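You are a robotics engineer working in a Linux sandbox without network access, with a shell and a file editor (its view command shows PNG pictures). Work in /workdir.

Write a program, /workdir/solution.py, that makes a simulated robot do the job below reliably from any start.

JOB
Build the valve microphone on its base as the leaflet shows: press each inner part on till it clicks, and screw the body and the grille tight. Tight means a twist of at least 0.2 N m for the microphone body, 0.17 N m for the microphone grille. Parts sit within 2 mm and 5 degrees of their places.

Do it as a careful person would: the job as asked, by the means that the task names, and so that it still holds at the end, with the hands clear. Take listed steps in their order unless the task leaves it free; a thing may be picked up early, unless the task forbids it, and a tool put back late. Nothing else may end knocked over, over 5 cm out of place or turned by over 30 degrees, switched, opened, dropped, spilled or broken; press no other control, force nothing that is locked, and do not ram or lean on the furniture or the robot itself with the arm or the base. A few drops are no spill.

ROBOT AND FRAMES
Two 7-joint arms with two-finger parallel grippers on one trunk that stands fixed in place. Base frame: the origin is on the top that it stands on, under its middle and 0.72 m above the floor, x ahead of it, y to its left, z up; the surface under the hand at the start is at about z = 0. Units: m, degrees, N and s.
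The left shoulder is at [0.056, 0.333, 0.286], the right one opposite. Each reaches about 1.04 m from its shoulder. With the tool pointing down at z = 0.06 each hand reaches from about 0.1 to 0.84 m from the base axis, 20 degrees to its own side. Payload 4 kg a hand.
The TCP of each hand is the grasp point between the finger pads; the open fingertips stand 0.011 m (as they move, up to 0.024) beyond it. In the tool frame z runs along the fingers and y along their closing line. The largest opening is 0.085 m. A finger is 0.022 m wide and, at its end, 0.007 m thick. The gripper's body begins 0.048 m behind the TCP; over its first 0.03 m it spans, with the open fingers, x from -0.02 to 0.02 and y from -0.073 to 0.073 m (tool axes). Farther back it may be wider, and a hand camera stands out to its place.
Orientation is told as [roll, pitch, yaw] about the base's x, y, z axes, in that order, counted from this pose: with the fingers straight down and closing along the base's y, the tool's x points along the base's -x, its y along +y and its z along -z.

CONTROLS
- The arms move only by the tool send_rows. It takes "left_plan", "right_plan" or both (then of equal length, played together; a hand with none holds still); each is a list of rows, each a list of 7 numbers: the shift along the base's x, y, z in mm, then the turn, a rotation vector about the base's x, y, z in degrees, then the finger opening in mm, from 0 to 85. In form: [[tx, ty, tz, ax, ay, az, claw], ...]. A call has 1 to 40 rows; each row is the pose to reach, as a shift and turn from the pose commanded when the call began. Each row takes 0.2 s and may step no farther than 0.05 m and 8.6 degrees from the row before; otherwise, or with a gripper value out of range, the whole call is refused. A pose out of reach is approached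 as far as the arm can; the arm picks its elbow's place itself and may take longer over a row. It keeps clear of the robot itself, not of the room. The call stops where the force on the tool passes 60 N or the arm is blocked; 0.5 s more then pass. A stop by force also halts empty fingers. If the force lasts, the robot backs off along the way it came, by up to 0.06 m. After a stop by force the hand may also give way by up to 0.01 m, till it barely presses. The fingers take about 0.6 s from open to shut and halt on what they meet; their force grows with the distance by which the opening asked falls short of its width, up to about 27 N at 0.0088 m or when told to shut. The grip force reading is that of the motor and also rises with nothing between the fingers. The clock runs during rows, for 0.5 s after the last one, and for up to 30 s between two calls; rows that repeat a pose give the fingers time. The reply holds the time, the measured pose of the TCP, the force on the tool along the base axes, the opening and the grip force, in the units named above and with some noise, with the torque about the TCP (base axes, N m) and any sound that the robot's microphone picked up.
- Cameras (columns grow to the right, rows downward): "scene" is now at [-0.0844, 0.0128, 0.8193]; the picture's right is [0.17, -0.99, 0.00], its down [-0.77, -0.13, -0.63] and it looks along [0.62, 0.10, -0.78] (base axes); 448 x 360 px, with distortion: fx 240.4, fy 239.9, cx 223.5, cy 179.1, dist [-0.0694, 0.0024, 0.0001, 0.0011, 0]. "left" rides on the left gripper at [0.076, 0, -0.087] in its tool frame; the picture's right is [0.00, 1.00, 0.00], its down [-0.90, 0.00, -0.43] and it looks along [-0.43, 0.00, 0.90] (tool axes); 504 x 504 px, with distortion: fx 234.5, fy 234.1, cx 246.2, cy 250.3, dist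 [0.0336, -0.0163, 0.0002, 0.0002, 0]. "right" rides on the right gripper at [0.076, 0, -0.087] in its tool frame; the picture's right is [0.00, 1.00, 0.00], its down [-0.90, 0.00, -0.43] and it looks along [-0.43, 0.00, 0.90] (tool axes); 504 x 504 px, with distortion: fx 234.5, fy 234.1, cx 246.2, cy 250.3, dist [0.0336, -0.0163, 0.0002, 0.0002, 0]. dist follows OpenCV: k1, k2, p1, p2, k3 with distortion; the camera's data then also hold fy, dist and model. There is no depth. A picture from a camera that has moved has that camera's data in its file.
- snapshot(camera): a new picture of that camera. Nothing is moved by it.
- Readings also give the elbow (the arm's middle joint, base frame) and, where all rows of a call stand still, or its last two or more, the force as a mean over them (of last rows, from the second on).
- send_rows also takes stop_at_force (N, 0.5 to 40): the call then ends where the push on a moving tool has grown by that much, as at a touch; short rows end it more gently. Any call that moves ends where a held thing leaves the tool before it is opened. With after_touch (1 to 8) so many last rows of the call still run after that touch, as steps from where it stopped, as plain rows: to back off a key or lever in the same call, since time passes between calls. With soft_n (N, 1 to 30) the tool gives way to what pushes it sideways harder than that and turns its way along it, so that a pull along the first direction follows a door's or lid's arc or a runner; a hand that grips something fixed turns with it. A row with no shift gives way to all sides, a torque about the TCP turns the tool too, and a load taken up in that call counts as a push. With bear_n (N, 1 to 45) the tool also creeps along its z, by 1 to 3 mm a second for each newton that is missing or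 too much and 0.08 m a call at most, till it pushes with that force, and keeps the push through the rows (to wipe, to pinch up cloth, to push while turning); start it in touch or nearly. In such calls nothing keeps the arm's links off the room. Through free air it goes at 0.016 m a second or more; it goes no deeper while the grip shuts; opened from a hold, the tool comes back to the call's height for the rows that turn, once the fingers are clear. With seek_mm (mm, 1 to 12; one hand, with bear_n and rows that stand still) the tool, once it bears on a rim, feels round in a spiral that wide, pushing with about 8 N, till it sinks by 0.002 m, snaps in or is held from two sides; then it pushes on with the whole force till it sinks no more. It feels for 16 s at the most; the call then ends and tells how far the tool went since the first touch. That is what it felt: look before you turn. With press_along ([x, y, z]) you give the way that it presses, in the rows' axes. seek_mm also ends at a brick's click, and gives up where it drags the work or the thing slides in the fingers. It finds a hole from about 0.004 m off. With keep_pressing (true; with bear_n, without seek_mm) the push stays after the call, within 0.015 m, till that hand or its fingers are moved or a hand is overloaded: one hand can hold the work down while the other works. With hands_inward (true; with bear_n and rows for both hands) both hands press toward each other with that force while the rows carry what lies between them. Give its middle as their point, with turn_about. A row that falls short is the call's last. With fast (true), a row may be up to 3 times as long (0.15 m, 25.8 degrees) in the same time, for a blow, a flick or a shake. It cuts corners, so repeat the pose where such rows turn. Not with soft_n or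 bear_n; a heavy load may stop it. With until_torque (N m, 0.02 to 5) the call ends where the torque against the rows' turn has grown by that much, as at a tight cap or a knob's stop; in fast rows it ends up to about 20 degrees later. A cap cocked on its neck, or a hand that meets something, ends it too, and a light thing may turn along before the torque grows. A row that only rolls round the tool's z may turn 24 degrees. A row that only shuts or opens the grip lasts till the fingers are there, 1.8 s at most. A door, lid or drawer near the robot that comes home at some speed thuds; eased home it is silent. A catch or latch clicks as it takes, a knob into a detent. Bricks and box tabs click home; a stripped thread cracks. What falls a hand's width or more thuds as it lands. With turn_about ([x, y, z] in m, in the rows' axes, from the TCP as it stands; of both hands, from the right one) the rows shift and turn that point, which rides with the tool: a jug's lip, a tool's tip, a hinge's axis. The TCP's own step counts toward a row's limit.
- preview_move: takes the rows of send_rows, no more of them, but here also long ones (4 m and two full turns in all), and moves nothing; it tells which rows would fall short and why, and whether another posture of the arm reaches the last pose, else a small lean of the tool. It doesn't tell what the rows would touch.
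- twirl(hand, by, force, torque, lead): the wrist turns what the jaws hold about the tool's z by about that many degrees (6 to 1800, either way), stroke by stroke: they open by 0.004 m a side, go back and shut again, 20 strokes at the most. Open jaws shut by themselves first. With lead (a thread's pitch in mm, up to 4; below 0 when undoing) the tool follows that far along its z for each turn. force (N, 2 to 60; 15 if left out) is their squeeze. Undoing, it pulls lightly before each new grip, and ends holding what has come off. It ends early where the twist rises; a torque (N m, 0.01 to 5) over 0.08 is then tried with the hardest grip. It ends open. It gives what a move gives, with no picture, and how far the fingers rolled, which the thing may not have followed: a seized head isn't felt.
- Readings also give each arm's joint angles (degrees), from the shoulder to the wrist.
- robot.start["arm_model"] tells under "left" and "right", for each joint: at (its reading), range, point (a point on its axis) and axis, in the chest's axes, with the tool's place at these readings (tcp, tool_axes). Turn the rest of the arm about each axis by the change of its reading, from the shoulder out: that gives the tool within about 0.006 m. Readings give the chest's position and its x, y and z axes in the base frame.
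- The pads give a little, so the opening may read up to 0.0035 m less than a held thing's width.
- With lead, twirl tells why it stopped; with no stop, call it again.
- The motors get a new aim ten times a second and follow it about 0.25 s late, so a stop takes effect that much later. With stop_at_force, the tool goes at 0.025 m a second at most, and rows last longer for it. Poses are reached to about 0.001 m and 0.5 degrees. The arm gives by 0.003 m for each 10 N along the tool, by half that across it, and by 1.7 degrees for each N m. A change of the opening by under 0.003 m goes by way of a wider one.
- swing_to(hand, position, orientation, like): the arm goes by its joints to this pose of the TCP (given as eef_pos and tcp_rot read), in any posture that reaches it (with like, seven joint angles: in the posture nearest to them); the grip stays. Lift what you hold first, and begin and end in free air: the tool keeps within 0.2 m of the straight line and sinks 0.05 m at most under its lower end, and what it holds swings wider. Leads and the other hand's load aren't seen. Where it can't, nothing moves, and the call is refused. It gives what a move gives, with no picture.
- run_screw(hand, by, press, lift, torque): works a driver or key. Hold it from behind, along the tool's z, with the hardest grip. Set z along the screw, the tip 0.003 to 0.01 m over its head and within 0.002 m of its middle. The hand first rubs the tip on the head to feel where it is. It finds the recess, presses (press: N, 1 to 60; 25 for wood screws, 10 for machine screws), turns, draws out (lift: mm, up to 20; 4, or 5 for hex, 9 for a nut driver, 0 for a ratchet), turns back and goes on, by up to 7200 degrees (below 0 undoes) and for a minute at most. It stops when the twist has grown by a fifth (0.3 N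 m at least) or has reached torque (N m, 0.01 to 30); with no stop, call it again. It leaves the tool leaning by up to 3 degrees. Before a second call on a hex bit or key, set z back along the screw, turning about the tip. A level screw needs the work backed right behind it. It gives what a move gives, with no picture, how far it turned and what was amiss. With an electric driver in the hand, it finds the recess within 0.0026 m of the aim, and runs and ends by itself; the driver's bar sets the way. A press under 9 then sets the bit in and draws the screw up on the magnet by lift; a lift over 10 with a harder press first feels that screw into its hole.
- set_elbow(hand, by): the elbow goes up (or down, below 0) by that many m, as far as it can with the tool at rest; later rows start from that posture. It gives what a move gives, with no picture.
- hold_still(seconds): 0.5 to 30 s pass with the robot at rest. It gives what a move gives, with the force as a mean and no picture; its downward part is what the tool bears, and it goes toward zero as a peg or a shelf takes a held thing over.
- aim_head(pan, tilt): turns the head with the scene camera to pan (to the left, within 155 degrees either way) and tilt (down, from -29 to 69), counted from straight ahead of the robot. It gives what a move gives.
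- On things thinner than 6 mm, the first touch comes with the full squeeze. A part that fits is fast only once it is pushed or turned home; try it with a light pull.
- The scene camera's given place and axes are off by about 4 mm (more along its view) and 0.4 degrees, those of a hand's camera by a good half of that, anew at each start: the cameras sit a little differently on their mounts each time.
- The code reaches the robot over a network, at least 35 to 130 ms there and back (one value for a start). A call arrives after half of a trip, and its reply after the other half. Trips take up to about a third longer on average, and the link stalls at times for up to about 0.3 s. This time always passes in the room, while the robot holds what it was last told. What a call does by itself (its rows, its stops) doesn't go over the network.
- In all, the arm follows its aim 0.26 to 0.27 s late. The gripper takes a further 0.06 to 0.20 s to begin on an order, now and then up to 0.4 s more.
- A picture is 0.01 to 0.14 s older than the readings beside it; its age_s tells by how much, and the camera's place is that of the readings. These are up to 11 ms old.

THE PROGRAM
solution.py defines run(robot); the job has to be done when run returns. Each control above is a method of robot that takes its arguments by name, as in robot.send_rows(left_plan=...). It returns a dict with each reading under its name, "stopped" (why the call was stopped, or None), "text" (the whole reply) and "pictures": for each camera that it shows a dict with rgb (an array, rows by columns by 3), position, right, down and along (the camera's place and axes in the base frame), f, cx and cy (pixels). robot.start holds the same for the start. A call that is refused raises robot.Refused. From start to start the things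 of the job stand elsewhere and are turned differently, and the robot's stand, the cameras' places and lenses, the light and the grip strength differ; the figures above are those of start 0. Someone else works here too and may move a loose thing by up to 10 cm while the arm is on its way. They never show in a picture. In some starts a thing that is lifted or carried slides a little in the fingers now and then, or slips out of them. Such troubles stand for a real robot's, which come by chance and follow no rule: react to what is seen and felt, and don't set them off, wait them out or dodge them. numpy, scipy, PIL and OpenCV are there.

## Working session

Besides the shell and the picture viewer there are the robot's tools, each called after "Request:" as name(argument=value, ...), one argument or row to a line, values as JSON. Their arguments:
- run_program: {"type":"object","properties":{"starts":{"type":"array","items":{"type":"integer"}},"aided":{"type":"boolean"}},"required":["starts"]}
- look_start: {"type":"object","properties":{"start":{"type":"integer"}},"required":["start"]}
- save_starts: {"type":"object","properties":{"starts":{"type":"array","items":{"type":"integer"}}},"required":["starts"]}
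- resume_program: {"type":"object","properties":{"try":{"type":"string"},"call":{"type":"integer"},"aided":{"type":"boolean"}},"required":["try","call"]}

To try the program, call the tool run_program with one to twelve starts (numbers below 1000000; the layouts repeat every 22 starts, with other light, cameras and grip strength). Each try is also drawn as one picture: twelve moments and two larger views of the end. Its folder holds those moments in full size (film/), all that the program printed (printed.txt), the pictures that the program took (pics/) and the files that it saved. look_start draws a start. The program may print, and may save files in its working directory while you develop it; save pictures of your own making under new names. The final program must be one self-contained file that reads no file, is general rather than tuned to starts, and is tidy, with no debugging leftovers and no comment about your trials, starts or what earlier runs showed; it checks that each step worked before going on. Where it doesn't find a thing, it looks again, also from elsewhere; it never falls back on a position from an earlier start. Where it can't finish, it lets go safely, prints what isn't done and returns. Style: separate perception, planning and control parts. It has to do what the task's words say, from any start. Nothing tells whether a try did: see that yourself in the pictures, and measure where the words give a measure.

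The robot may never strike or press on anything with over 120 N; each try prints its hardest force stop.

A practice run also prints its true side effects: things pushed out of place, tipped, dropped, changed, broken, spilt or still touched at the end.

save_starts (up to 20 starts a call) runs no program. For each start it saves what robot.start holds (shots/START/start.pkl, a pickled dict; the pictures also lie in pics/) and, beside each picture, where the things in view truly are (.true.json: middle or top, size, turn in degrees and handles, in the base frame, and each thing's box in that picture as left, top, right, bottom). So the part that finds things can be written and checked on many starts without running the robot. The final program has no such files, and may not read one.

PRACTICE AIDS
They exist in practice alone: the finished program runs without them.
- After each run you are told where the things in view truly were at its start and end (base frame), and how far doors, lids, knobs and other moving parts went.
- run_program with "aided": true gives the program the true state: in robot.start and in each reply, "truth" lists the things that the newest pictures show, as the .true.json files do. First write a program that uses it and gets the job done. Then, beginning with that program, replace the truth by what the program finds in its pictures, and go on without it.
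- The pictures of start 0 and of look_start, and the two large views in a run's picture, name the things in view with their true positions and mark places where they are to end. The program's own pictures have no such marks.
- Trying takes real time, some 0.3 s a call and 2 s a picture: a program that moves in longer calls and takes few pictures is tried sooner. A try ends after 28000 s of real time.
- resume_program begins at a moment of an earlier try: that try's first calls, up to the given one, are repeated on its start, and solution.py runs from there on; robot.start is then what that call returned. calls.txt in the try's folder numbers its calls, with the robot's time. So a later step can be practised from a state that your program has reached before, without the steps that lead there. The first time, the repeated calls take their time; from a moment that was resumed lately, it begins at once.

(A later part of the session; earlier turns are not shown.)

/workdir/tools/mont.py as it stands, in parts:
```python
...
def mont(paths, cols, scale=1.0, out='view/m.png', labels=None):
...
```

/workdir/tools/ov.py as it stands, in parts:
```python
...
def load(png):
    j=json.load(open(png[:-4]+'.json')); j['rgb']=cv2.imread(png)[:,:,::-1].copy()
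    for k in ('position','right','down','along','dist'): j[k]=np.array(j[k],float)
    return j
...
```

```bash
cd /workdir; ls; ls runs; cat src/00_head.py; cat src/30_kin.py; cat exp/s1.py
```

```text
exp
pics
runs
shots
solution.py
src
start0
tools
view
003_start13
004_start11
005_start11
006_start11
007_start11
008_start11
009_start19
009_start3
009_start8
010_start44
010_start45
010_start46
010_start47
010_start48
010_start49
010_start50
010_start51
010_start52
010_start53
010_start54
"""Builds the valve microphone on its base.

The file has four parts:
  1. geometry and the models of the parts,
  2. perception: pictures -> where the parts, the base and the leaflet are,
  3. planning: kinematics, clearance, paths, views and grasps,
  4. control: moving, gripping, pressing, screwing, and the job itself.
Lengths are in metres and angles in degrees unless a name says otherwise.
"""
import heapq
import itertools
from dataclasses import dataclass, field, replace

import cv2
import numpy as np
from scipy import ndimage
from scipy.spatial.transform import Rotation

# =====================================================================================
# Geometry
# =====================================================================================

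UP = np.array([0.0, 0.0, 1.0])
TOOL_DOWN = np.diag([-1.0, 1.0, -1.0])      # the tool's axes at roll, pitch, yaw = 0


def unit(v):
    v = np.asarray(v, float)
    return v / np.maximum(np.linalg.norm(v, axis=-1, keepdims=True), 1e-12)


def length(v):
    return np.linalg.norm(v, axis=-1)


def angle_between(a, b):
    return np.degrees(np.arccos(np.clip(np.sum(unit(a) * unit(b), axis=-1), -1, 1)))


def wrap(angle):
    return (angle + 180.0) % 360.0 - 180.0


def heading(angle):
    """Level unit vector(s) at this angle from the base's x."""
    a = np.radians(angle)
    return np.stack([np.cos(a), np.sin(a), np.zeros_like(a)], axis=-1)


def turn(axis, angle):
    """Rotation matrix (or a stack of them) about an axis."""
    return Rotation.from_rotvec(unit(axis) * np.radians(angle)[..., None]).as_matrix()


def turn_z(angle):
    return turn(UP, angle)


def turn_y(angle):
    return turn([0.0, 1.0, 0.0], angle)


def rotation_vector(R):
    return Rotation.from_matrix(R).as_rotvec(degrees=True)


def frame_along(axis, hint=(0.31, 0.95, 0.0)):
    """A rotation matrix with this z axis and its y axis as near to the hint as can be."""
    z = unit(axis)
    x = np.cross(hint, z)
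    x = unit(x if length(x) > 1e-3 else np.cross(UP, z))
    return np.stack([x, np.cross(z, x), z], axis=-1)


@dataclass
class Pose:
    """A frame: its origin p and its axes, the columns of R."""
    p: np.ndarray
    R: np.ndarray

    @property
    def axis(self):
        return self.R[..., 2]

    @property
    def tilt(self):
        return float(angle_between(self.axis, UP))

    def __matmul__(self, other):
        return Pose(self.p + (self.R @ other.p[..., None])[..., 0], self.R @ other.R)

    def __getitem__(self, index):
        return Pose(self.p[index], self.R[index])

    def inverse(self):
        back = np.swapaxes(self.R, -1, -2)
        return Pose(-(back @ self.p[..., None])[..., 0], back)

    def to_world(self, points):
        return points @ np.swapaxes(self.R, -1, -2) + self.p[..., None, :]

    def to_local(self, points):
        return (points - self.p) @ self.R

    def shifted(self, by):
        return Pose(self.p + by, self.R)

    def backed(self, distance):
        return Pose(self.p - distance * self.axis, self.R)


# =====================================================================================
# Planning: kinematics
# =====================================================================================

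SIDES = ("left", "right")
MIRROR = {"left": 1.0, "right": -1.0}
SHOULDER = {side: np.array([0.06, 0.33 * MIRROR[side], 0.2858]) for side in SIDES}
UPPER_ARM, FOREARM, WRIST_TO_TCP = 0.4208, 0.3143, 0.3095
JOINT_LOW = np.array([-160.0, -115.0, -160.0, 9.0, -160.0, -111.0, -160.0])
JOINT_HIGH = np.array([160.0, 115.0, 160.0, 140.0, 160.0, 111.0, 160.0])
FLANGE = np.diag([-1.0, -1.0, 1.0])
PARK = np.array([-75.0, 8.0, 0.0, 82.0, 0.0, 85.0, 0.0])


def forward(side, q):
    """Elbow, wrist and tool pose for joint angles q (..., 7)."""
    m = MIRROR[side]
    q = np.moveaxis(np.asarray(q, float), -1, 0)
    upper = turn_z(-m * q[0]) @ turn_y(q[1]) @ turn_z(m * q[2])
    lower = upper @ turn_y(q[3])
    R = lower @ turn_z(m * q[4]) @ turn_y(q[5]) @ turn_z(m * q[6]) @ FLANGE
    elbow = SHOULDER[side] + UPPER_ARM * upper[..., 2]
    wrist = elbow + FOREARM * lower[..., 2]
    return elbow, wrist, Pose(wrist + WRIST_TO_TCP * R[..., 2], R)


def inverse(side, tool):
    """Joint angles, elbow at its highest, for tool pose(s), and whether they are in range."""
    m = MIRROR[side]
    w = tool.p - WRIST_TO_TCP * tool.axis - SHOULDER[side]
    d = length(w)
    bend = (d ** 2 - UPPER_ARM ** 2 - FOREARM ** 2) / (2 * UPPER_ARM * FOREARM)
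    lift = (d ** 2 + UPPER_ARM ** 2 - FOREARM ** 2) / (2 * UPPER_ARM * d)
    azimuth = np.degrees(np.arctan2(w[..., 1], w[..., 0]))
    q4 = np.degrees(np.arccos(np.clip(bend, -1, 1)))
    q2 = angle_between(w, UP) - np.degrees(np.arccos(np.clip(lift, -1, 1)))
    M = np.swapaxes(turn_z(azimuth) @ turn_y(q2 + q4), -1, -2) @ tool.R @ FLANGE
    q5 = np.degrees(np.arctan2(M[..., 1, 2], M[..., 0, 2]))
    q6 = np.degrees(np.arccos(np.clip(M[..., 2, 2], -1, 1)))
    q7 = np.degrees(np.arctan2(M[..., 2, 1], -M[..., 2, 0]))
    flip = np.abs(q5) > 100
    q = np.stack([-m * azimuth, q2, np.zeros_like(q2), q4, m * wrap(q5 + 180 * flip),
                  np.where(flip, -q6, q6), m * wrap(q7 + 180 * flip)], axis=-1)
    return q, np.all((q > JOINT_LOW) & (q < JOINT_HIGH), axis=-1)


def leaning_tool(side, point, lean):
    """The tool at a point, leaning away from the shoulder, its camera on the far side."""
    out = np.asarray(point) - SHOULDER[side]
    azimuth = np.degrees(np.arctan2(out[..., 1], out[..., 0]))
    return Pose(np.asarray(point, float), turn_z(azimuth + 180) @ turn_y(lean) @ TOOL_DOWN)
import pickle
class H:
    def __init__(s,robot,side): s.robot=robot; s.side=side; s.up(robot.start)
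    def up(s,r):
        s.r=r; s.pose=Pose(np.array(r[s.side+'_eef_pos']),Rotation.from_euler('xyz',r[s.side+'_tcp_rot'],degrees=True).as_matrix()@TOOL_DOWN); s.q=np.array(r[s.side+'_joint angles'])
    def rows(s,T):
        rows=np.c_[(T.p-s.pose.p)*1000,rotation_vector(T.R@s.pose.R.T),np.full(len(T.p),85.)].tolist()
        r=s.robot.send_rows(**{s.side+'_plan':rows+rows[-1:]}); s.up(r)
        print(s.side,'err',np.round((s.pose.p-T.p[-1])*1000,1),np.round(s.q),r['time_s'],r['stopped'],[l for l in r['text'].split('\n') if 'reach' in l])
    def joint(s,q):
        Q=s.q+np.linspace(0,1,200)[:,None]*(q-s.q); T=forward(s.side,Q)[2]
        c=np.r_[0,np.cumsum(np.maximum(length(np.diff(T.p,axis=0))/0.04,length(rotation_vector(T.R[1:]@np.swapaxes(T.R[:-1],1,2)))/7))]
        n=int(np.ceil(c[-1])); idx=np.minimum(np.searchsorted(c,np.linspace(0,c[-1],n+1)[1:]),199); s.rows(T[idx])
    def swing(s,q):
        T=forward(s.side,q)[2]
        r=s.robot.swing_to(hand=s.side,position=T.p.tolist(),orientation=Rotation.from_matrix(T.R@TOOL_DOWN).as_euler('xyz',degrees=True).tolist(),like=q.tolist()); s.up(r); print('swing',r['time_s'],s.q,r['stopped'])
def run(robot):
    Hs=[H(robot,s) for s in SIDES]; log=[]; T={}
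    def snap(cam,h=None):
        r=robot.snapshot(camera=cam); log.append((cam,r['pictures'][cam],None if h is None else (h.pose.p,h.pose.R,0.085),{x.side:x.q for x in Hs}))
        for t in r['truth']: T[t['name']]=t
    plans={}
    for h in Hs: plans[h.side+'_plan']=[[0,0,(0.40-h.pose.p[2])*1000*i/4,0,0,0,85] for i in (1,2,3,4)]
    r=robot.send_rows(**plans)
    for h in Hs: h.up(r)
    for h in Hs: h.swing(PARK)
    robot.aim_head(pan=0,tilt=58); snap('scene')
    for h in Hs:
        m=MIRROR[h.side]; snap(h.side,h)
        for p,lean in [((0.48,0.48,0.37),18),((0.74,0.20,0.37),30),((0.48,0.10,0.37),20),((0.25,0.12,0.38),15)]:
            q,ok=inverse(h.side,leaning_tool(h.side,np.array(p)*[1,m,1],lean)); print(q.round(),ok)
            h.joint(q); snap(h.side,h)
        h.joint(PARK)
    pickle.dump((log,T),open('survey.pkl','wb'))
```

```bash
cd /workdir; cat tools/mont.py tools/ov.py; cat exp/lib0.py; ls runs/010_start44 runs/010_start44/pics; cat shots/0/pics/*scene*.true.json | head -c 3000
```

```text
import sys, cv2, numpy as np
def mont(paths, cols, scale=1.0, out='view/m.png', labels=None):
    ims=[cv2.imread(p) if isinstance(p,str) else p for p in paths]
    h=max(i.shape[0] for i in ims); w=max(i.shape[1] for i in ims)
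    rows=(len(ims)+cols-1)//cols
    M=np.zeros((rows*h,cols*w,3),np.uint8)
    for k,i in enumerate(ims):
        r,c=divmod(k,cols); M[r*h:r*h+i.shape[0],c*w:c*w+i.shape[1]]=i
        cv2.putText(M,str(labels[k] if labels else k),(c*w+3,r*h+14),0,0.5,(0,255,255),1)
    if scale!=1: M=cv2.resize(M,None,fx=scale,fy=scale,interpolation=cv2.INTER_CUBIC if scale>1 else cv2.INTER_AREA)
    cv2.imwrite(out,M)
if __name__=='__main__':
    mont(sys.argv[4:],int(sys.argv[1]),float(sys.argv[2]),sys.argv[3])
import numpy as np, cv2, json
def load(png):
    j=json.load(open(png[:-4]+'.json')); j['rgb']=cv2.imread(png)[:,:,::-1].copy()
    for k in ('position','right','down','along','dist'): j[k]=np.array(j[k],float)
    return j
def proj(p,P):
    Q=(np.asarray(P,float)-p['position'])@np.c_[p['right'],p['down'],p['along']]
    x=Q[...,0]/Q[...,2]; y=Q[...,1]/Q[...,2]; r=x*x+y*y; k=p['dist']; g=1+k[0]*r+k[1]*r*r
    return np.stack([p['cx']+p['f']*(x*g+2*k[2]*x*y+k[3]*(r+2*x*x)),p['cy']+p['fy']*(y*g+k[2]*(r+2*y*y)+2*k[3]*x*y)],-1)
def rectify(p,foot,size_mm,zmax,zoom=8,gamma=0.6):
    """picture resampled on the vertical plane through the axis, facing the camera"""
    v=p['position']-foot; v[2]=0; v/=np.linalg.norm(v); s=np.cross([0,0,1.],v)
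    X,Z=np.meshgrid(np.arange(-size_mm,size_mm,1/zoom),np.arange(zmax,-12,-1/zoom))
    uv=proj(p,foot+X[...,None]*s/1000+Z[...,None]*np.array([0,0,1.])/1000).astype(np.float32)
    im=cv2.remap(p['rgb'][:,:,::-1].copy(),uv[...,0],uv[...,1],cv2.INTER_CUBIC)
    im=(255*(im/255.)**gamma).astype(np.uint8)
    for z in range(0,int(zmax),5):
        y=int((zmax-z)*zoom); cv2.line(im,(0,y),(25,y),(0,255,255),1); cv2.putText(im,str(z),(26,y+4),0,0.4,(0,255,255),1)
        for x in range(-int(size_mm)//5*5,int(size_mm),5): cv2.circle(im,(int((x+size_mm)*zoom),y),1,(255,255,0),-1)
    return im
import numpy as np, cv2, json, pickle, time
from scipy.spatial.transform import Rotation as Rot
R0=np.diag([-1.,1,-1])
def rpy2R(r): return Rot.from_euler('xyz',r,degrees=True).as_matrix()@R0
def R2rpy(R): return Rot.from_matrix(R@R0.T).as_euler('xyz',degrees=True)
CAM_T=np.array([0.076,0,-0.087])
STD=('time_s','left_','right_','chest','head pan','left joints','right joints')
QLOG=[]
def brief(r,side):
    extra=[l for l in r['text'].split('\n') if not l.startswith(STD)]
    keys={k:r[k] for k in r if not k.startswith(STD) and k not in('text','truth','pictures','stopped')}
    extra=[l.split('; the commanded')[0][:170] for l in extra]
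    return f"t={r['time_s']} p={r[side+'_eef_pos']} rot={r[side+'_tcp_rot']} F={r[side+'_wrist_force']} M={r[side+'_moment']} o={r[side+'_opening']} g={r[side+'_grasp_force']} {extra}"
class Arm:
    def __init__(s,robot,side):
        s.robot=robot; s.side=side; s.update(robot.start); s.claw=min(85,s.open*1000)
    def update(s,r):
        s.r=r; k=s.side
        s.p=np.array(r[k+'_eef_pos']); s.R=rpy2R(r[k+'_tcp_rot']); s.open=r[k+'_opening']; s.F=np.array(r[k+'_wrist_force']); s.M=np.array(r[k+'_moment']); s.q=r[k+'_joint angles']
        QLOG.append((k,s.p,s.R,s.q,r['time_s']))
    def rows(s,p,R,claw,step=0.045,astep=8,hold=0):
        d=p-s.p; rv=Rot.from_matrix(R@s.R.T).as_rotvec(degrees=True)
        n=max(1,int(np.ceil(np.linalg.norm(d)/step)),int(np.ceil(np.linalg.norm(rv)/astep)))
        rows=[[*(d*1000*i/n),*(rv*i/n),claw] for i in range(1,n+1)]
        rows+= [rows[-1]]*hold
        return [[float(x) for x in r] for r in rows]
    def move(s,p=None,R=None,claw=None,step=0.045,astep=8,hold=0,say=None,**kw):
        p=s.p if p is None else np.array(p,float); R=s.R if R is None else R
        if claw is not None: s.claw=claw
        r=s.robot.send_rows(**{s.side+'_plan':s.rows(p,R,s.claw,step,astep,hold)},**kw)
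        s.update(r)
        if say or any(not l.startswith(STD) for l in r['text'].split('\n')): print(say or 'move',s.side,np.round(p,4),kw,brief(r,s.side))
        return r
    def goto(s,p,R=None,**kw):
        s.move(p,R,hold=3,**kw); e=s.p-p; r=s.move(p,R,hold=1); print('goto err',np.round(e*1000,1),np.round((s.p-p)*1000,1)); return r
    def call(s,name,**kw):
        r=getattr(s.robot,name)(**kw); s.update(r); print(name,kw,brief(r,s.side)); return r
    def swing(s,p,R,**kw):
        return s.call('swing_to',hand=s.side,position=[float(x) for x in p],orientation=[float(x) for x in R2rpy(R)],**kw)
    def snap(s):
        r=s.robot.snapshot(camera=s.side); return r
def truth(r): return {t['name']:t for t in r['truth']}
def tip(w): return 0.024-0.013*(max(w-10,0)/75)**2
runs/010_start44:
calls.txt
film
film.png
pics
printed.txt
solution.py
survey.pkl

runs/010_start44/pics:
000_left.json
000_left.png
000_right.json
000_right.png
000_scene.json
000_scene.png
007_scene.json
007_scene.png
008_left.json
008_left.png
010_left.json
010_left.png
013_left.json
013_left.png
015_left.json
015_left.png
017_left.json
017_left.png
020_right.json
020_right.png
022_right.json
022_right.png
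025_right.json
025_right.png
027_right.json
027_right.png
029_right.json
029_right.png
{"time_s": 0.0, "things": [{"name": "microphone base", "centre": [0.583, 0.27, 0.018], "size": [0.15, 0.15, 0.035], "yaw": -2.0, "tilt": 0, "foot_top_z": [0.0, 0.035], "box": [175, 158, 209, 185]}, {"name": "output transformer", "centre": [0.83, 0.319, 0.017], "size": [0.03, 0.03, 0.033], "yaw": -167.0, "tilt": 0, "foot_top_z": [0.0, 0.033], "box": [192, 128, 199, 136]}, {"name": "round circuit board", "centre": [0.77, 0.173, 0.01], "size": [0.041, 0.041, 0.02], "yaw": 152.0, "tilt": 0, "foot_top_z": [0.0, 0.02], "box": [217, 141, 225, 148]}, {"name": "valve damper", "centre": [0.595, 0.018, 0.008], "size": [0.029, 0.029, 0.015], "yaw": 131.0, "tilt": 0, "foot_top_z": [0.0, 0.015], "box": [245, 173, 252, 179]}, {"name": "microphone body", "centre": [0.399, 0.327, 0.057], "size": [0.052, 0.052, 0.113], "yaw": -36.0, "tilt": 0, "foot_top_z": [0.0, 0.113], "box": [155, 182, 174, 209]}, {"name": "capsule mount", "centre": [0.338, 0.236, 0.011], "size": [0.041, 0.041, 0.021], "yaw": 136.0, "tilt": 0, "foot_top_z": [0.0, 0.021], "box": [179, 214, 190, 224]}, {"name": "microphone capsule", "centre": [0.341, 0.127, 0.033], "size": [0.034, 0.014, 0.048], "yaw": 45.0, "tilt": 0, "foot_top_z": [0.009, 0.057], "box": [209, 214, 216, 224]}, {"name": "microphone grille", "centre": [0.367, 0.053, 0.046], "size": [0.052, 0.052, 0.074], "yaw": -142.0, "tilt": 0, "foot_top_z": [0.009, 0.084], "box": [226, 204, 241, 226]}, {"name": "microphone shell board", "centre": [0.342, 0.122, 0.01], "size": [0.17, 0.17, 0.019], "yaw": -176.0, "tilt": 0, "foot_top_z": [0.0, 0.019], "box": [187, 202, 237, 246]}]}
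```

```bash
cd /workdir; sed -i 's/^        print(s.side,.err.*$/        pass/; s/; print(.swing.*$//; s/; print(q.round(),ok)//' exp/s1.py; grep -n print exp/s1.py; cat src/00_head.py src/30_kin.py exp/s1.py > solution.py; python -c "import solution"; python - <<'E'
import sys,pickle
sys.path.insert(0,'tools')
from mont import mont
log,T=pickle.load(open('runs/010_start47/survey.pkl','rb'))
mont([l[1]['rgb'][:,:,::-1].copy() for l in log],4,1.0,'view/m.png',[f"{i} {l[0]}" for i,l in enumerate(log)])
for t in T.values(): print(t)
E
```

```text
{'name': 'microphone base', 'centre': [0.189, 0.127, 0.018], 'size': [0.15, 0.15, 0.035], 'yaw': 25.0, 'tilt': 0, 'foot_top_z': [0.0, 0.035]}
{'name': 'output transformer', 'centre': [0.184, 0.501, 0.015], 'size': [0.03, 0.03, 0.033], 'yaw': -5.0, 'tilt': 90, 'foot_top_z': [-0.003, 0.032]}
{'name': 'round circuit board', 'centre': [0.311, 0.526, 0.01], 'size': [0.041, 0.041, 0.02], 'yaw': 38.0, 'tilt': 0, 'foot_top_z': [0.0, 0.02]}
{'name': 'microphone valve', 'centre': [0.177, 0.315, 0.036], 'size': [0.021, 0.021, 0.053], 'yaw': -105.0, 'tilt': 0, 'foot_top_z': [0.009, 0.062]}
{'name': 'valve damper', 'centre': [0.13, 0.272, 0.008], 'size': [0.029, 0.029, 0.015], 'yaw': 161.0, 'tilt': 0, 'foot_top_z': [0.0, 0.015]}
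{'name': 'microphone body', 'centre': [0.297, -0.253, 0.066], 'size': [0.052, 0.052, 0.113], 'yaw': 39.0, 'tilt': 0, 'foot_top_z': [0.009, 0.122]}
{'name': 'capsule mount', 'centre': [0.076, -0.237, 0.011], 'size': [0.041, 0.041, 0.021], 'yaw': 46.0, 'tilt': 0, 'foot_top_z': [0.0, 0.021]}
{'name': 'microphone capsule', 'centre': [0.143, -0.347, 0.024], 'size': [0.034, 0.014, 0.048], 'yaw': 100.0, 'tilt': 0, 'foot_top_z': [0.0, 0.048]}
{'name': 'microphone grille', 'centre': [0.224, -0.037, 0.037], 'size': [0.052, 0.052, 0.074], 'yaw': 171.0, 'tilt': 0, 'foot_top_z': [0.0, 0.075]}
{'name': 'microphone leaflet', 'centre': [0.547, 0.13, 0.133], 'size': [0.42, 0.193, 0.265], 'yaw': -95.0, 'tilt': 0, 'foot_top_z': [0.0, 0.265]}
{'name': 'microphone shell board', 'centre': [0.213, -0.226, 0.01], 'size': [0.17, 0.17, 0.019], 'yaw': -89.0, 'tilt': 0, 'foot_top_z': [0.0, 0.019]}
```

View /workdir/view/m.png

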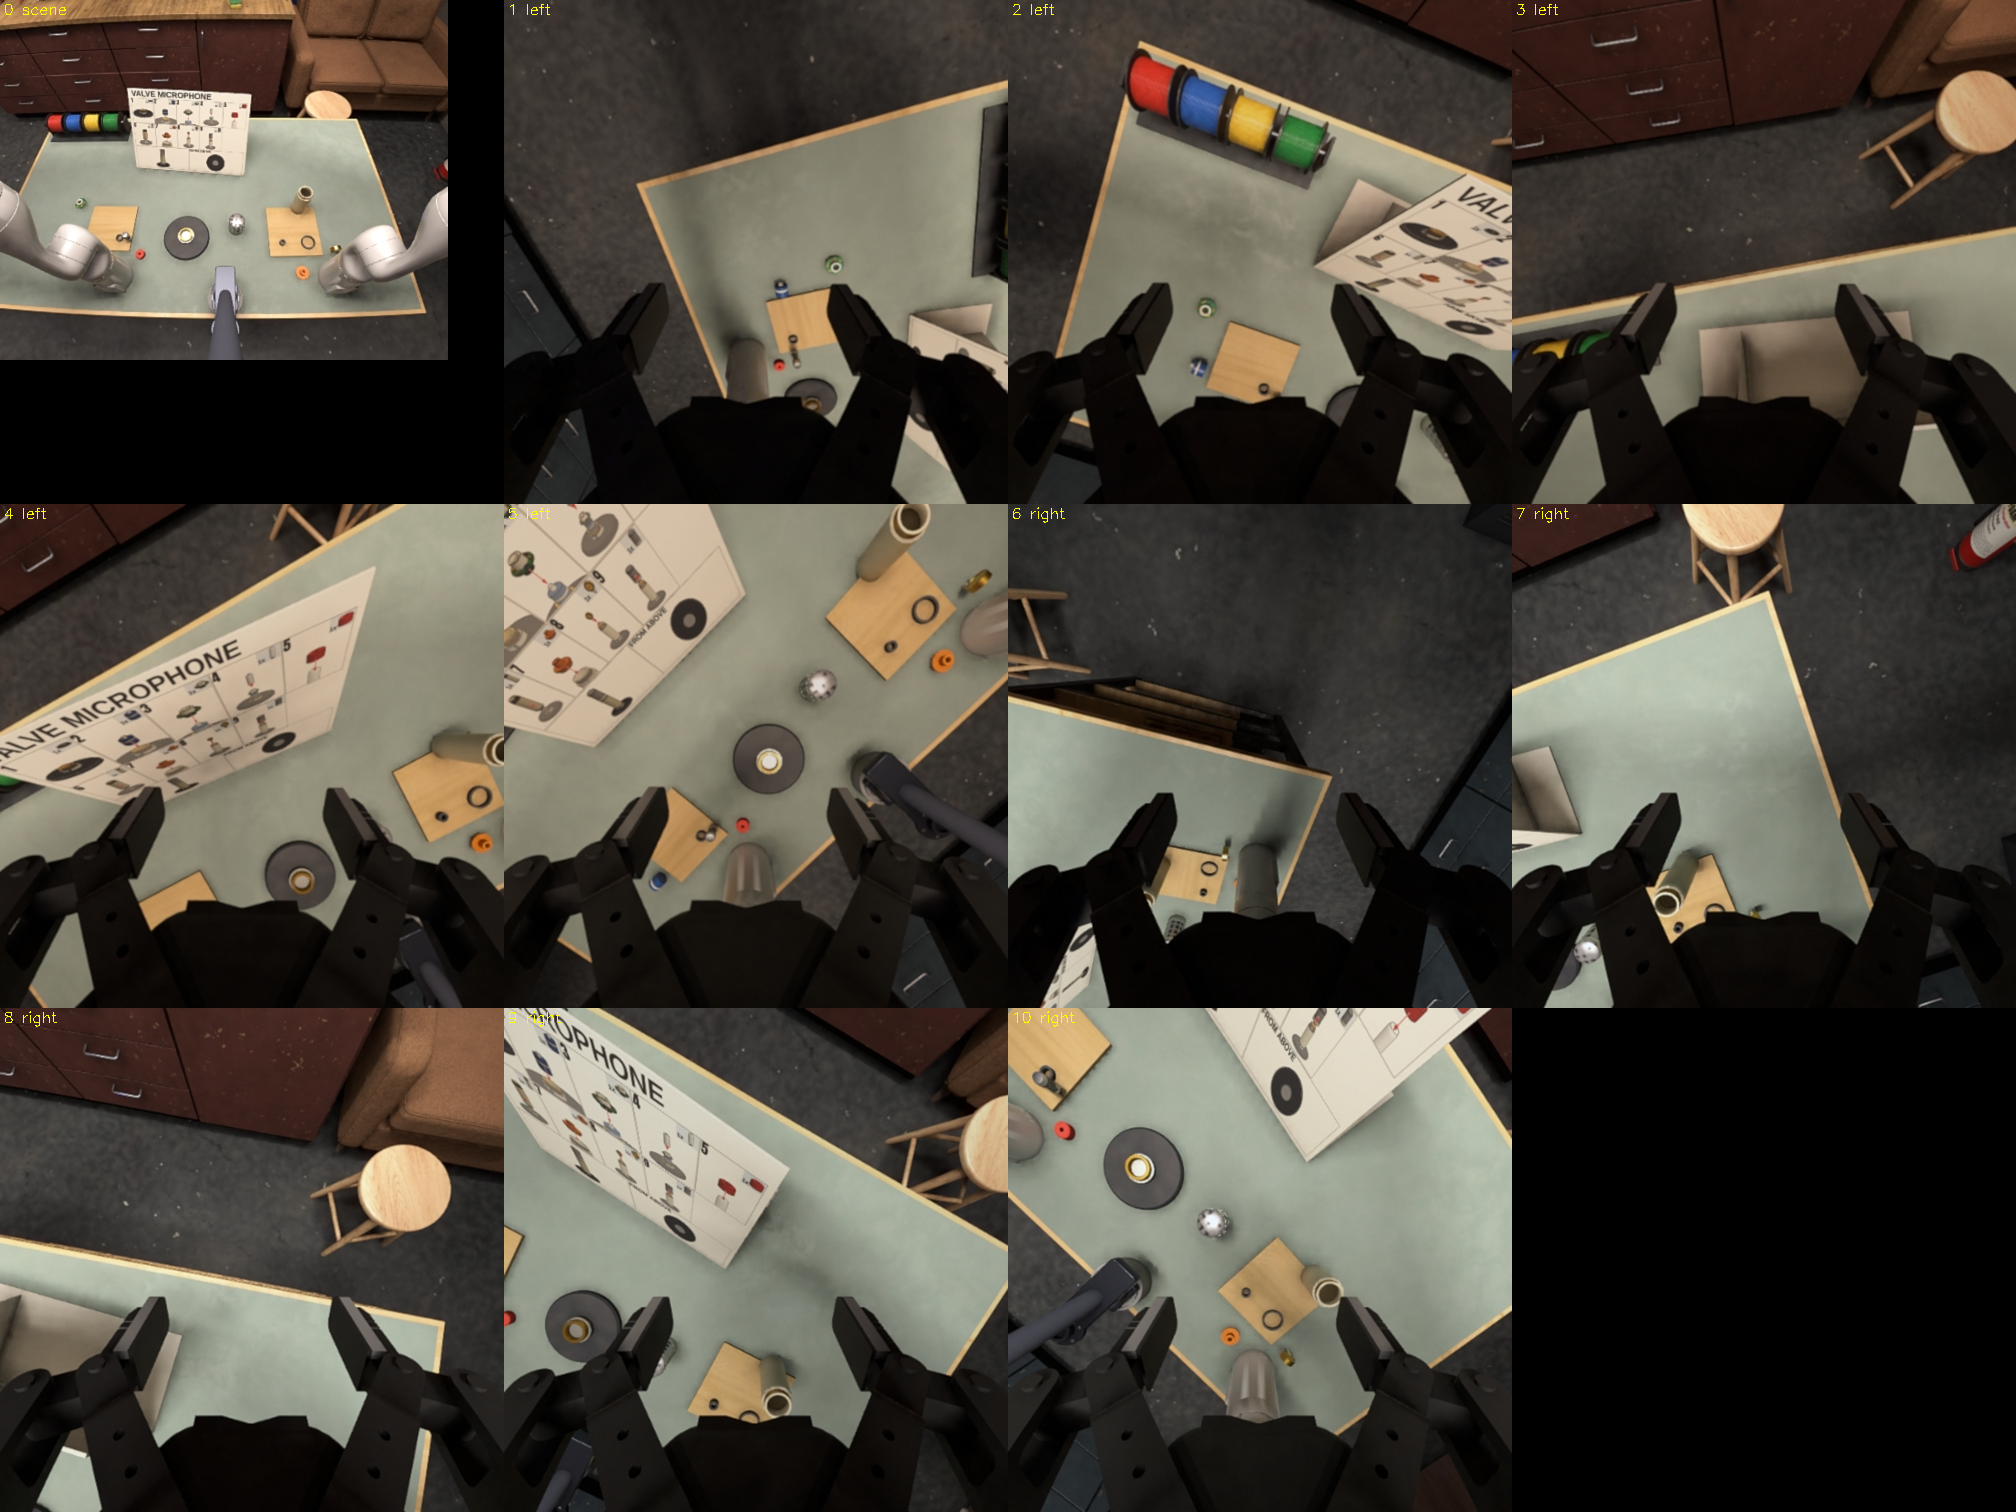

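```bash
cd /workdir; grep -rhoE "(stopped|heard|the commanded)[^']{0,260}" runs/00[3-9]*/printed.txt | sed 's/[0-9.]\+/N/g' | sort | uniq -c | sort -rn | head -20; cat runs/008_start11/solution.py | sed -n '45,120p'
```

```text
     16 stopped
     12 stopped in row N (right hand)
      8 stopped=stopped in row N (right hand): the force on the tool changed by as much as was asked; the commanded pose now lies on the row
      8 stopped=None [] []
      8 stopped in row N (right hand): the force on the tool changed by as much as was asked; the commanded pose now lies on the row
      6 heard: snap
      5 heard
      4 stopped=stopped in row N (right hand): it sank and bears again, or is held from two sides; the commanded pose is now the measured one [
      4 stopped in row N (right hand): it sank and bears again, or is held from two sides; the commanded pose is now the measured one
      4 stopped in row N (left hand): the force on the tool changed by as much as was asked
      2 stopped in row N (left hand): it sank and bears again, or is held from two sides
      1 stopped: the twist at the wrist rose to the torque asked for
      1 stopped in row N (right hand): the force on the tool changed by as much as was asked
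      1 stopped in row N (right hand): the arm was blocked (hand on the other arm); the commanded pose is now the measured one
      1 stopped in row N (left hand): the force on the tool changed by as much as was asked; the commanded pose now lies on the row
      1 heard: pop
    L=Arm(robot,'left'); A=L
    D=rpy2R([0,0,0]); b=np.array([0.4273,-0.054])
    A.move(A.p+[0,0,0.12],claw=70)
    c=np.array([0.389,0.302])
    A.move([*c,0.25],D,claw=40)
    tgt=np.array([*c,0.09]); A.move(tgt,D)
    def rel(d,n=1,hold=0):
        global CMD
        CMD=CMD+np.array(d)/1000
        r=robot.send_rows(left_plan=[[*(np.array(d,float)*min(i,n)/n),0,0,0,A.claw] for i in range(1,n+hold+1)]); A.update(r)
        print(d,n,hold,'err',np.round((A.p-CMD)*1000,1),r['left_tcp_rot'],r['time_s'])
    global CMD
    CMD=tgt.copy(); print(np.round((A.p-CMD)*1000,1))
    for d in [(0,0,0),(0,0,0),(1,0,0),(1,0,0),(-1,0,0),(-1,0,0),(0,0.5,0),(0,0.5,0),(0,-0.5,0),(0,-0.5,0),(0,0,-5),(0,0,-5),(0,0,-5),(0,0,5),(0,0,0),(30,0,0),(0,0,0),(-30,0,0),(0,0,0)]: rel(d)
    g=np.array([*c,0.009+0.0125+0.024])
    A.move(g,D,step=0.01,hold=2)
    A.move(claw=0,hold=2,say='grip'); off=A.p[2]-0.009; e=A.p[:2]-c
    A.move([*c,0.22],D); A.move([*b,0.22],D)
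    A.move([*b,0.146+off],D,hold=3); print(truth(A.snap()).get('capsule mount'))
    A.move([*b,0.12+off],D,step=0.002,stop_at_force=3,say='touch'); print('  bottom at',A.p[2]-off)
    if 'heard' not in A.r: A.move(hold=5,bear_n=15,seek_mm=4,say='seek'); print('  bottom at',A.p[2]-off)
    A.move(hold=3,bear_n=15,say='press'); print('  bottom at',A.p[2]-off)
    A.move(claw=40,hold=2); A.move(A.p+[0,0,0.06],D); print(truth(A.snap()).get('capsule mount'))
    c=np.array([0.647,0.106]); D=rpy2R([0,0,-26])
    A.move([*c,0.24],D,claw=35)
    g=np.array([*c,0.022+0.024])
    A.move(g+[0,0,0.05],D,hold=2); A.move(g,D,step=0.01,hold=2)
    A.move(claw=0,hold=2,say='grip'); off=A.p[2]
    A.move([*c,0.24],D); A.move([*b,0.24],D)
    A.move([*b,0.16+off],D,hold=3); print(truth(A.snap()).get('microphone capsule'))
    A.move([*b,0.13+off],D,step=0.002,stop_at_force=3,say='touch'); print('  bottom at',A.p[2]-off)
    if 'heard' not in A.r: A.move(hold=5,bear_n=15,seek_mm=4,say='seek'); print('  bottom at',A.p[2]-off)
    A.move(hold=3,bear_n=15,say='press'); print('  bottom at',A.p[2]-off)
    A.move(claw=35,hold=2); A.move(A.p+[0,0,0.08],D); print(truth(A.snap()).get('microphone capsule'))
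    c=np.array([0.684,0.001]); D=rpy2R([0,0,60])
    A.move([*c,0.26],D,claw=80)
    g=np.array([*c,0.074-0.035+0.0205])
    A.move(g+[0,0,0.06],D,hold=2); A.move(g,D,step=0.015,hold=2)
    A.move(claw=0,hold=2,say='grip'); off=A.p[2]
    A.move([*c,0.28],D); A.move([*b,0.28],D)
    A.move([*b,0.2+off],D,hold=3); print(truth(A.snap()).get('microphone grille'))
    A.move([*b,0.115+off],D,step=0.005,stop_at_force=3,say='touch'); print('  bottom at',A.p[2]-off)
    A.move(hold=3,bear_n=6,say='press'); print('  bottom at',A.p[2]-off)
    A.call('twirl',hand='left',by=1500,force=20,torque=0.27,lead=1.5); print('bottom',A.p[2]-off)
    t=truth(A.snap()); print(t.get('microphone grille'),t.get('microphone body'),t.get('microphone base'))
    pickle.dump(QLOG,open('q.pkl','wb'))
```

```bash
cd /workdir; grep -hE "twirl|seek|bear" runs/007_start11/printed.txt runs/008_start11/printed.txt | cut -c1-620 | head -24; python - <<'E'
import json,glob
for s in range(22):
    T={}
    for f in glob.glob(f'shots/{s}/pics/*.true.json')+glob.glob(f'shots/{s+22}/pics/*.true.json'):
        for t in json.load(open(f))['things']: T[t['name']]=t
    l=T.get('microphone leaflet'); b=T.get('microphone base')
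    print(s,'base',b and b['centre'][:2],'leaf',l and (l['centre'][:2],l['yaw']), len(T))
E
```

```text
press right [ 0.43   -0.0592  0.1449] {'bear_n': 10} t=125.7 p=[0.4304, -0.0592, 0.1447] rot=[-0.4, -0.1, 44.8] F=[-1.4, -0.2, 10.5] M=[-0.01, 0.04, 0.05] o=0.0 g=16.8 []
press right [ 0.4304 -0.0592  0.1447] {'bear_n': 20} t=127.5 p=[0.4302, -0.0585, 0.1443] rot=[-0.5, -0.2, 44.8] F=[-1.6, -1.2, 19.2] M=[-0.12, 0.05, -0.01] o=0.0 g=17.2 []
roll -90 {'bear_n': 4} t=156.4 p=[0.4306, -0.0572, 0.1137] rot=[-0.1, 0.2, 89.3] F=[3.2, -1.2, 2.3] M=[-0.01, -0.05, -0.4] o=0.0518 g=26.7 [] 21.6 bottom 0.02679999999999999
roll -90 {'bear_n': 4} t=159.4 p=[0.4303, -0.0541, 0.1095] rot=[-0.2, 0.3, 179.3] F=[3.4, 4.5, 1.4] M=[-0.07, 0.0, -0.61] o=0.0517 g=26.4 [] -53.6 bottom 0.022599999999999995
roll 90 {'bear_n': 4, 'until_torque': 0.15} t=162.4 p=[0.4273, -0.0573, 0.1093] rot=[-0.1, -0.2, 89.7] F=[-3.5, 2.4, 2.8] M=[0.1, -0.29, 0.02] o=0.0517 g=26.2 [] 21.8 bottom 0.02239999999999999
roll 90 {'bear_n': 4, 'until_torque': 0.15} t=165.4 p=[0.4243, -0.0542, 0.1086] rot=[0.3, 0.5, -0.4] F=[-9.6, 8.4, 1.4] M=[-0.22, 0.07, 0.03] o=0.0517 g=26.8 [] 100.5 bottom 0.021699999999999997
twirl {'hand': 'left', 'by': 360, 'force': 20, 'torque': 0.3, 'lead': 2} t=197.0 p=[0.4273, -0.0541, 0.1078] rot=[0.2, 0.5, -0.6] F=[-0.3, -0.6, -0.7] M=[-0.02, 0.0, 0.01] o=0.0651 g=0.1 ['fingers rolled: 360.0', 'strokes: 3']
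twirl {'hand': 'left', 'by': 720, 'force': 20, 'torque': 0.3, 'lead': 2} t=249.8 p=[0.4277, -0.0542, 0.1077] rot=[0.7, 0.0, 60.0] F=[0.0, 0.2, 0.0] M=[0.0, 0.01, 0.02] o=0.0651 g=0.1 ['fingers rolled: 535.0', 'strokes: 5', 'stopped: the twist at the wrist rose to the torque asked for']
seek left [ 0.4263 -0.0541  0.18  ] {'bear_n': 15, 'seek_mm': 4} t=285.3 p=[0.4277, -0.0562, 0.1746] rot=[0.0, -0.3, 0.1] F=[0.4, -0.6, 0.1] M=[-0.03, -0.03, 0.0] o=0.0189 g=26.8 ['the left tool went since the first touch: [0.0005, -0.0004, -0.0008]', 'heard: snap', 'stopped in row 6 (left hand): it sank and bears again, or is held from two sides']
press left [ 0.4277 -0.0562  0.1746] {'bear_n': 15} t=286.7 p=[0.4276, -0.0563, 0.1746] rot=[0.1, -0.4, 0.1] F=[-1.9, 4.4, 14.8] M=[0.11, 0.08, 0.04] o=0.0189 g=26.4 []
seek left [ 0.4286 -0.0524  0.2045] {'bear_n': 15, 'seek_mm': 4} t=309.4 p=[0.4286, -0.0562, 0.1957] rot=[0.0, 0.3, -25.9] F=[-0.1, -0.5, 1.7] M=[-0.01, 0.0, 0.04] o=0.0118 g=26.9 ['the left tool went since the first touch: [0.0001, -0.0037, -0.0086]', 'heard: snap', 'stopped in row 6 (left hand): it sank and bears again, or is held from two sides']
press left [ 0.4286 -0.0562  0.1957] {'bear_n': 15} t=310.8 p=[0.4286, -0.0563, 0.1956] rot=[0.1, 0.3, -25.8] F=[-1.2, 3.3, 14.1] M=[0.14, 0.11, 0.01] o=0.0118 g=27.1 []
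press left [ 0.4268 -0.0561  0.1936] {'bear_n': 6} t=333.8 p=[0.4267, -0.0563, 0.1935] rot=[-0.3, -0.1, 60.1] F=[-1.5, 0.0, 5.0] M=[0.04, -0.04, 0.02] o=0.0515 g=26.4 []
twirl {'hand': 'left', 'by': 1500, 'force': 20, 'torque': 0.27, 'lead': 1.5} t=395.5 p=[0.4292, -0.0573, 0.1871] rot=[0.4, 0.1, -60.1] F=[-0.4, 0.2, 0.7] M=[-0.01, -0.02, -0.03] o=0.0648 g=0.0 ['fingers rolled: 840.0', 'strokes: 6']
0 base [0.583, 0.27] leaf ([0.751, -0.184], -159.0) 11
1 base [0.489, 0.2] leaf ([0.609, -0.194], 179.0) 11
2 base [0.575, -0.097] leaf ([0.178, -0.045], 86.0) 12
3 base [0.189, 0.127] leaf ([0.547, 0.13], -95.0) 12
4 base [0.509, -0.021] leaf ([0.224, 0.207], 44.0) 12
5 base [0.473, 0.116] leaf ([0.279, 0.283], 51.0) 12
6 base [0.596, 0.131] leaf ([0.541, -0.181], -167.0) 11
7 base [0.164, -0.138] leaf ([0.504, -0.035], -103.0) 12
8 base [0.425, 0.048] leaf ([0.603, -0.197], 178.0) 11
9 base [0.605, 0.202] leaf ([0.564, -0.17], -172.0) 11
10 base [0.598, 0.225] leaf ([0.586, -0.201], 178.0) 11
11 base [0.43, -0.059] leaf ([0.185, 0.003], 87.0) 12
12 base [0.286, -0.023] leaf ([0.514, 0.084], -89.0) 12
13 base [0.244, 0.001] leaf ([0.498, 0.061], -103.0) 12
14 base [0.567, 0.277] leaf ([0.571, -0.188], -164.0) 11
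15 base [0.087, -0.186] leaf ([0.545, -0.222], -80.0) 12
16 base [0.469, 0.028] leaf ([0.218, 0.192], 46.0) 12
17 base [0.589, 0.246] leaf ([0.508, -0.181], -170.0) 11
18 base [0.41, 0.228] leaf ([0.532, -0.194], 180.0) 12
19 base [0.523, 0.129] leaf ([0.246, 0.227], 36.0) 12
20 base [0.468, 0.063] leaf ([0.495, -0.173], 177.0) 11
21 base [0.491, -0.086] leaf ([0.184, -0.047], 87.0) 12
```

```bash
cd /workdir; python tools/mont.py 4 1.0 view/m.png runs/010_start{44,45,46,48,49,50,51,52,53,54}/pics/007_scene.png
```

```text
(no output)
```

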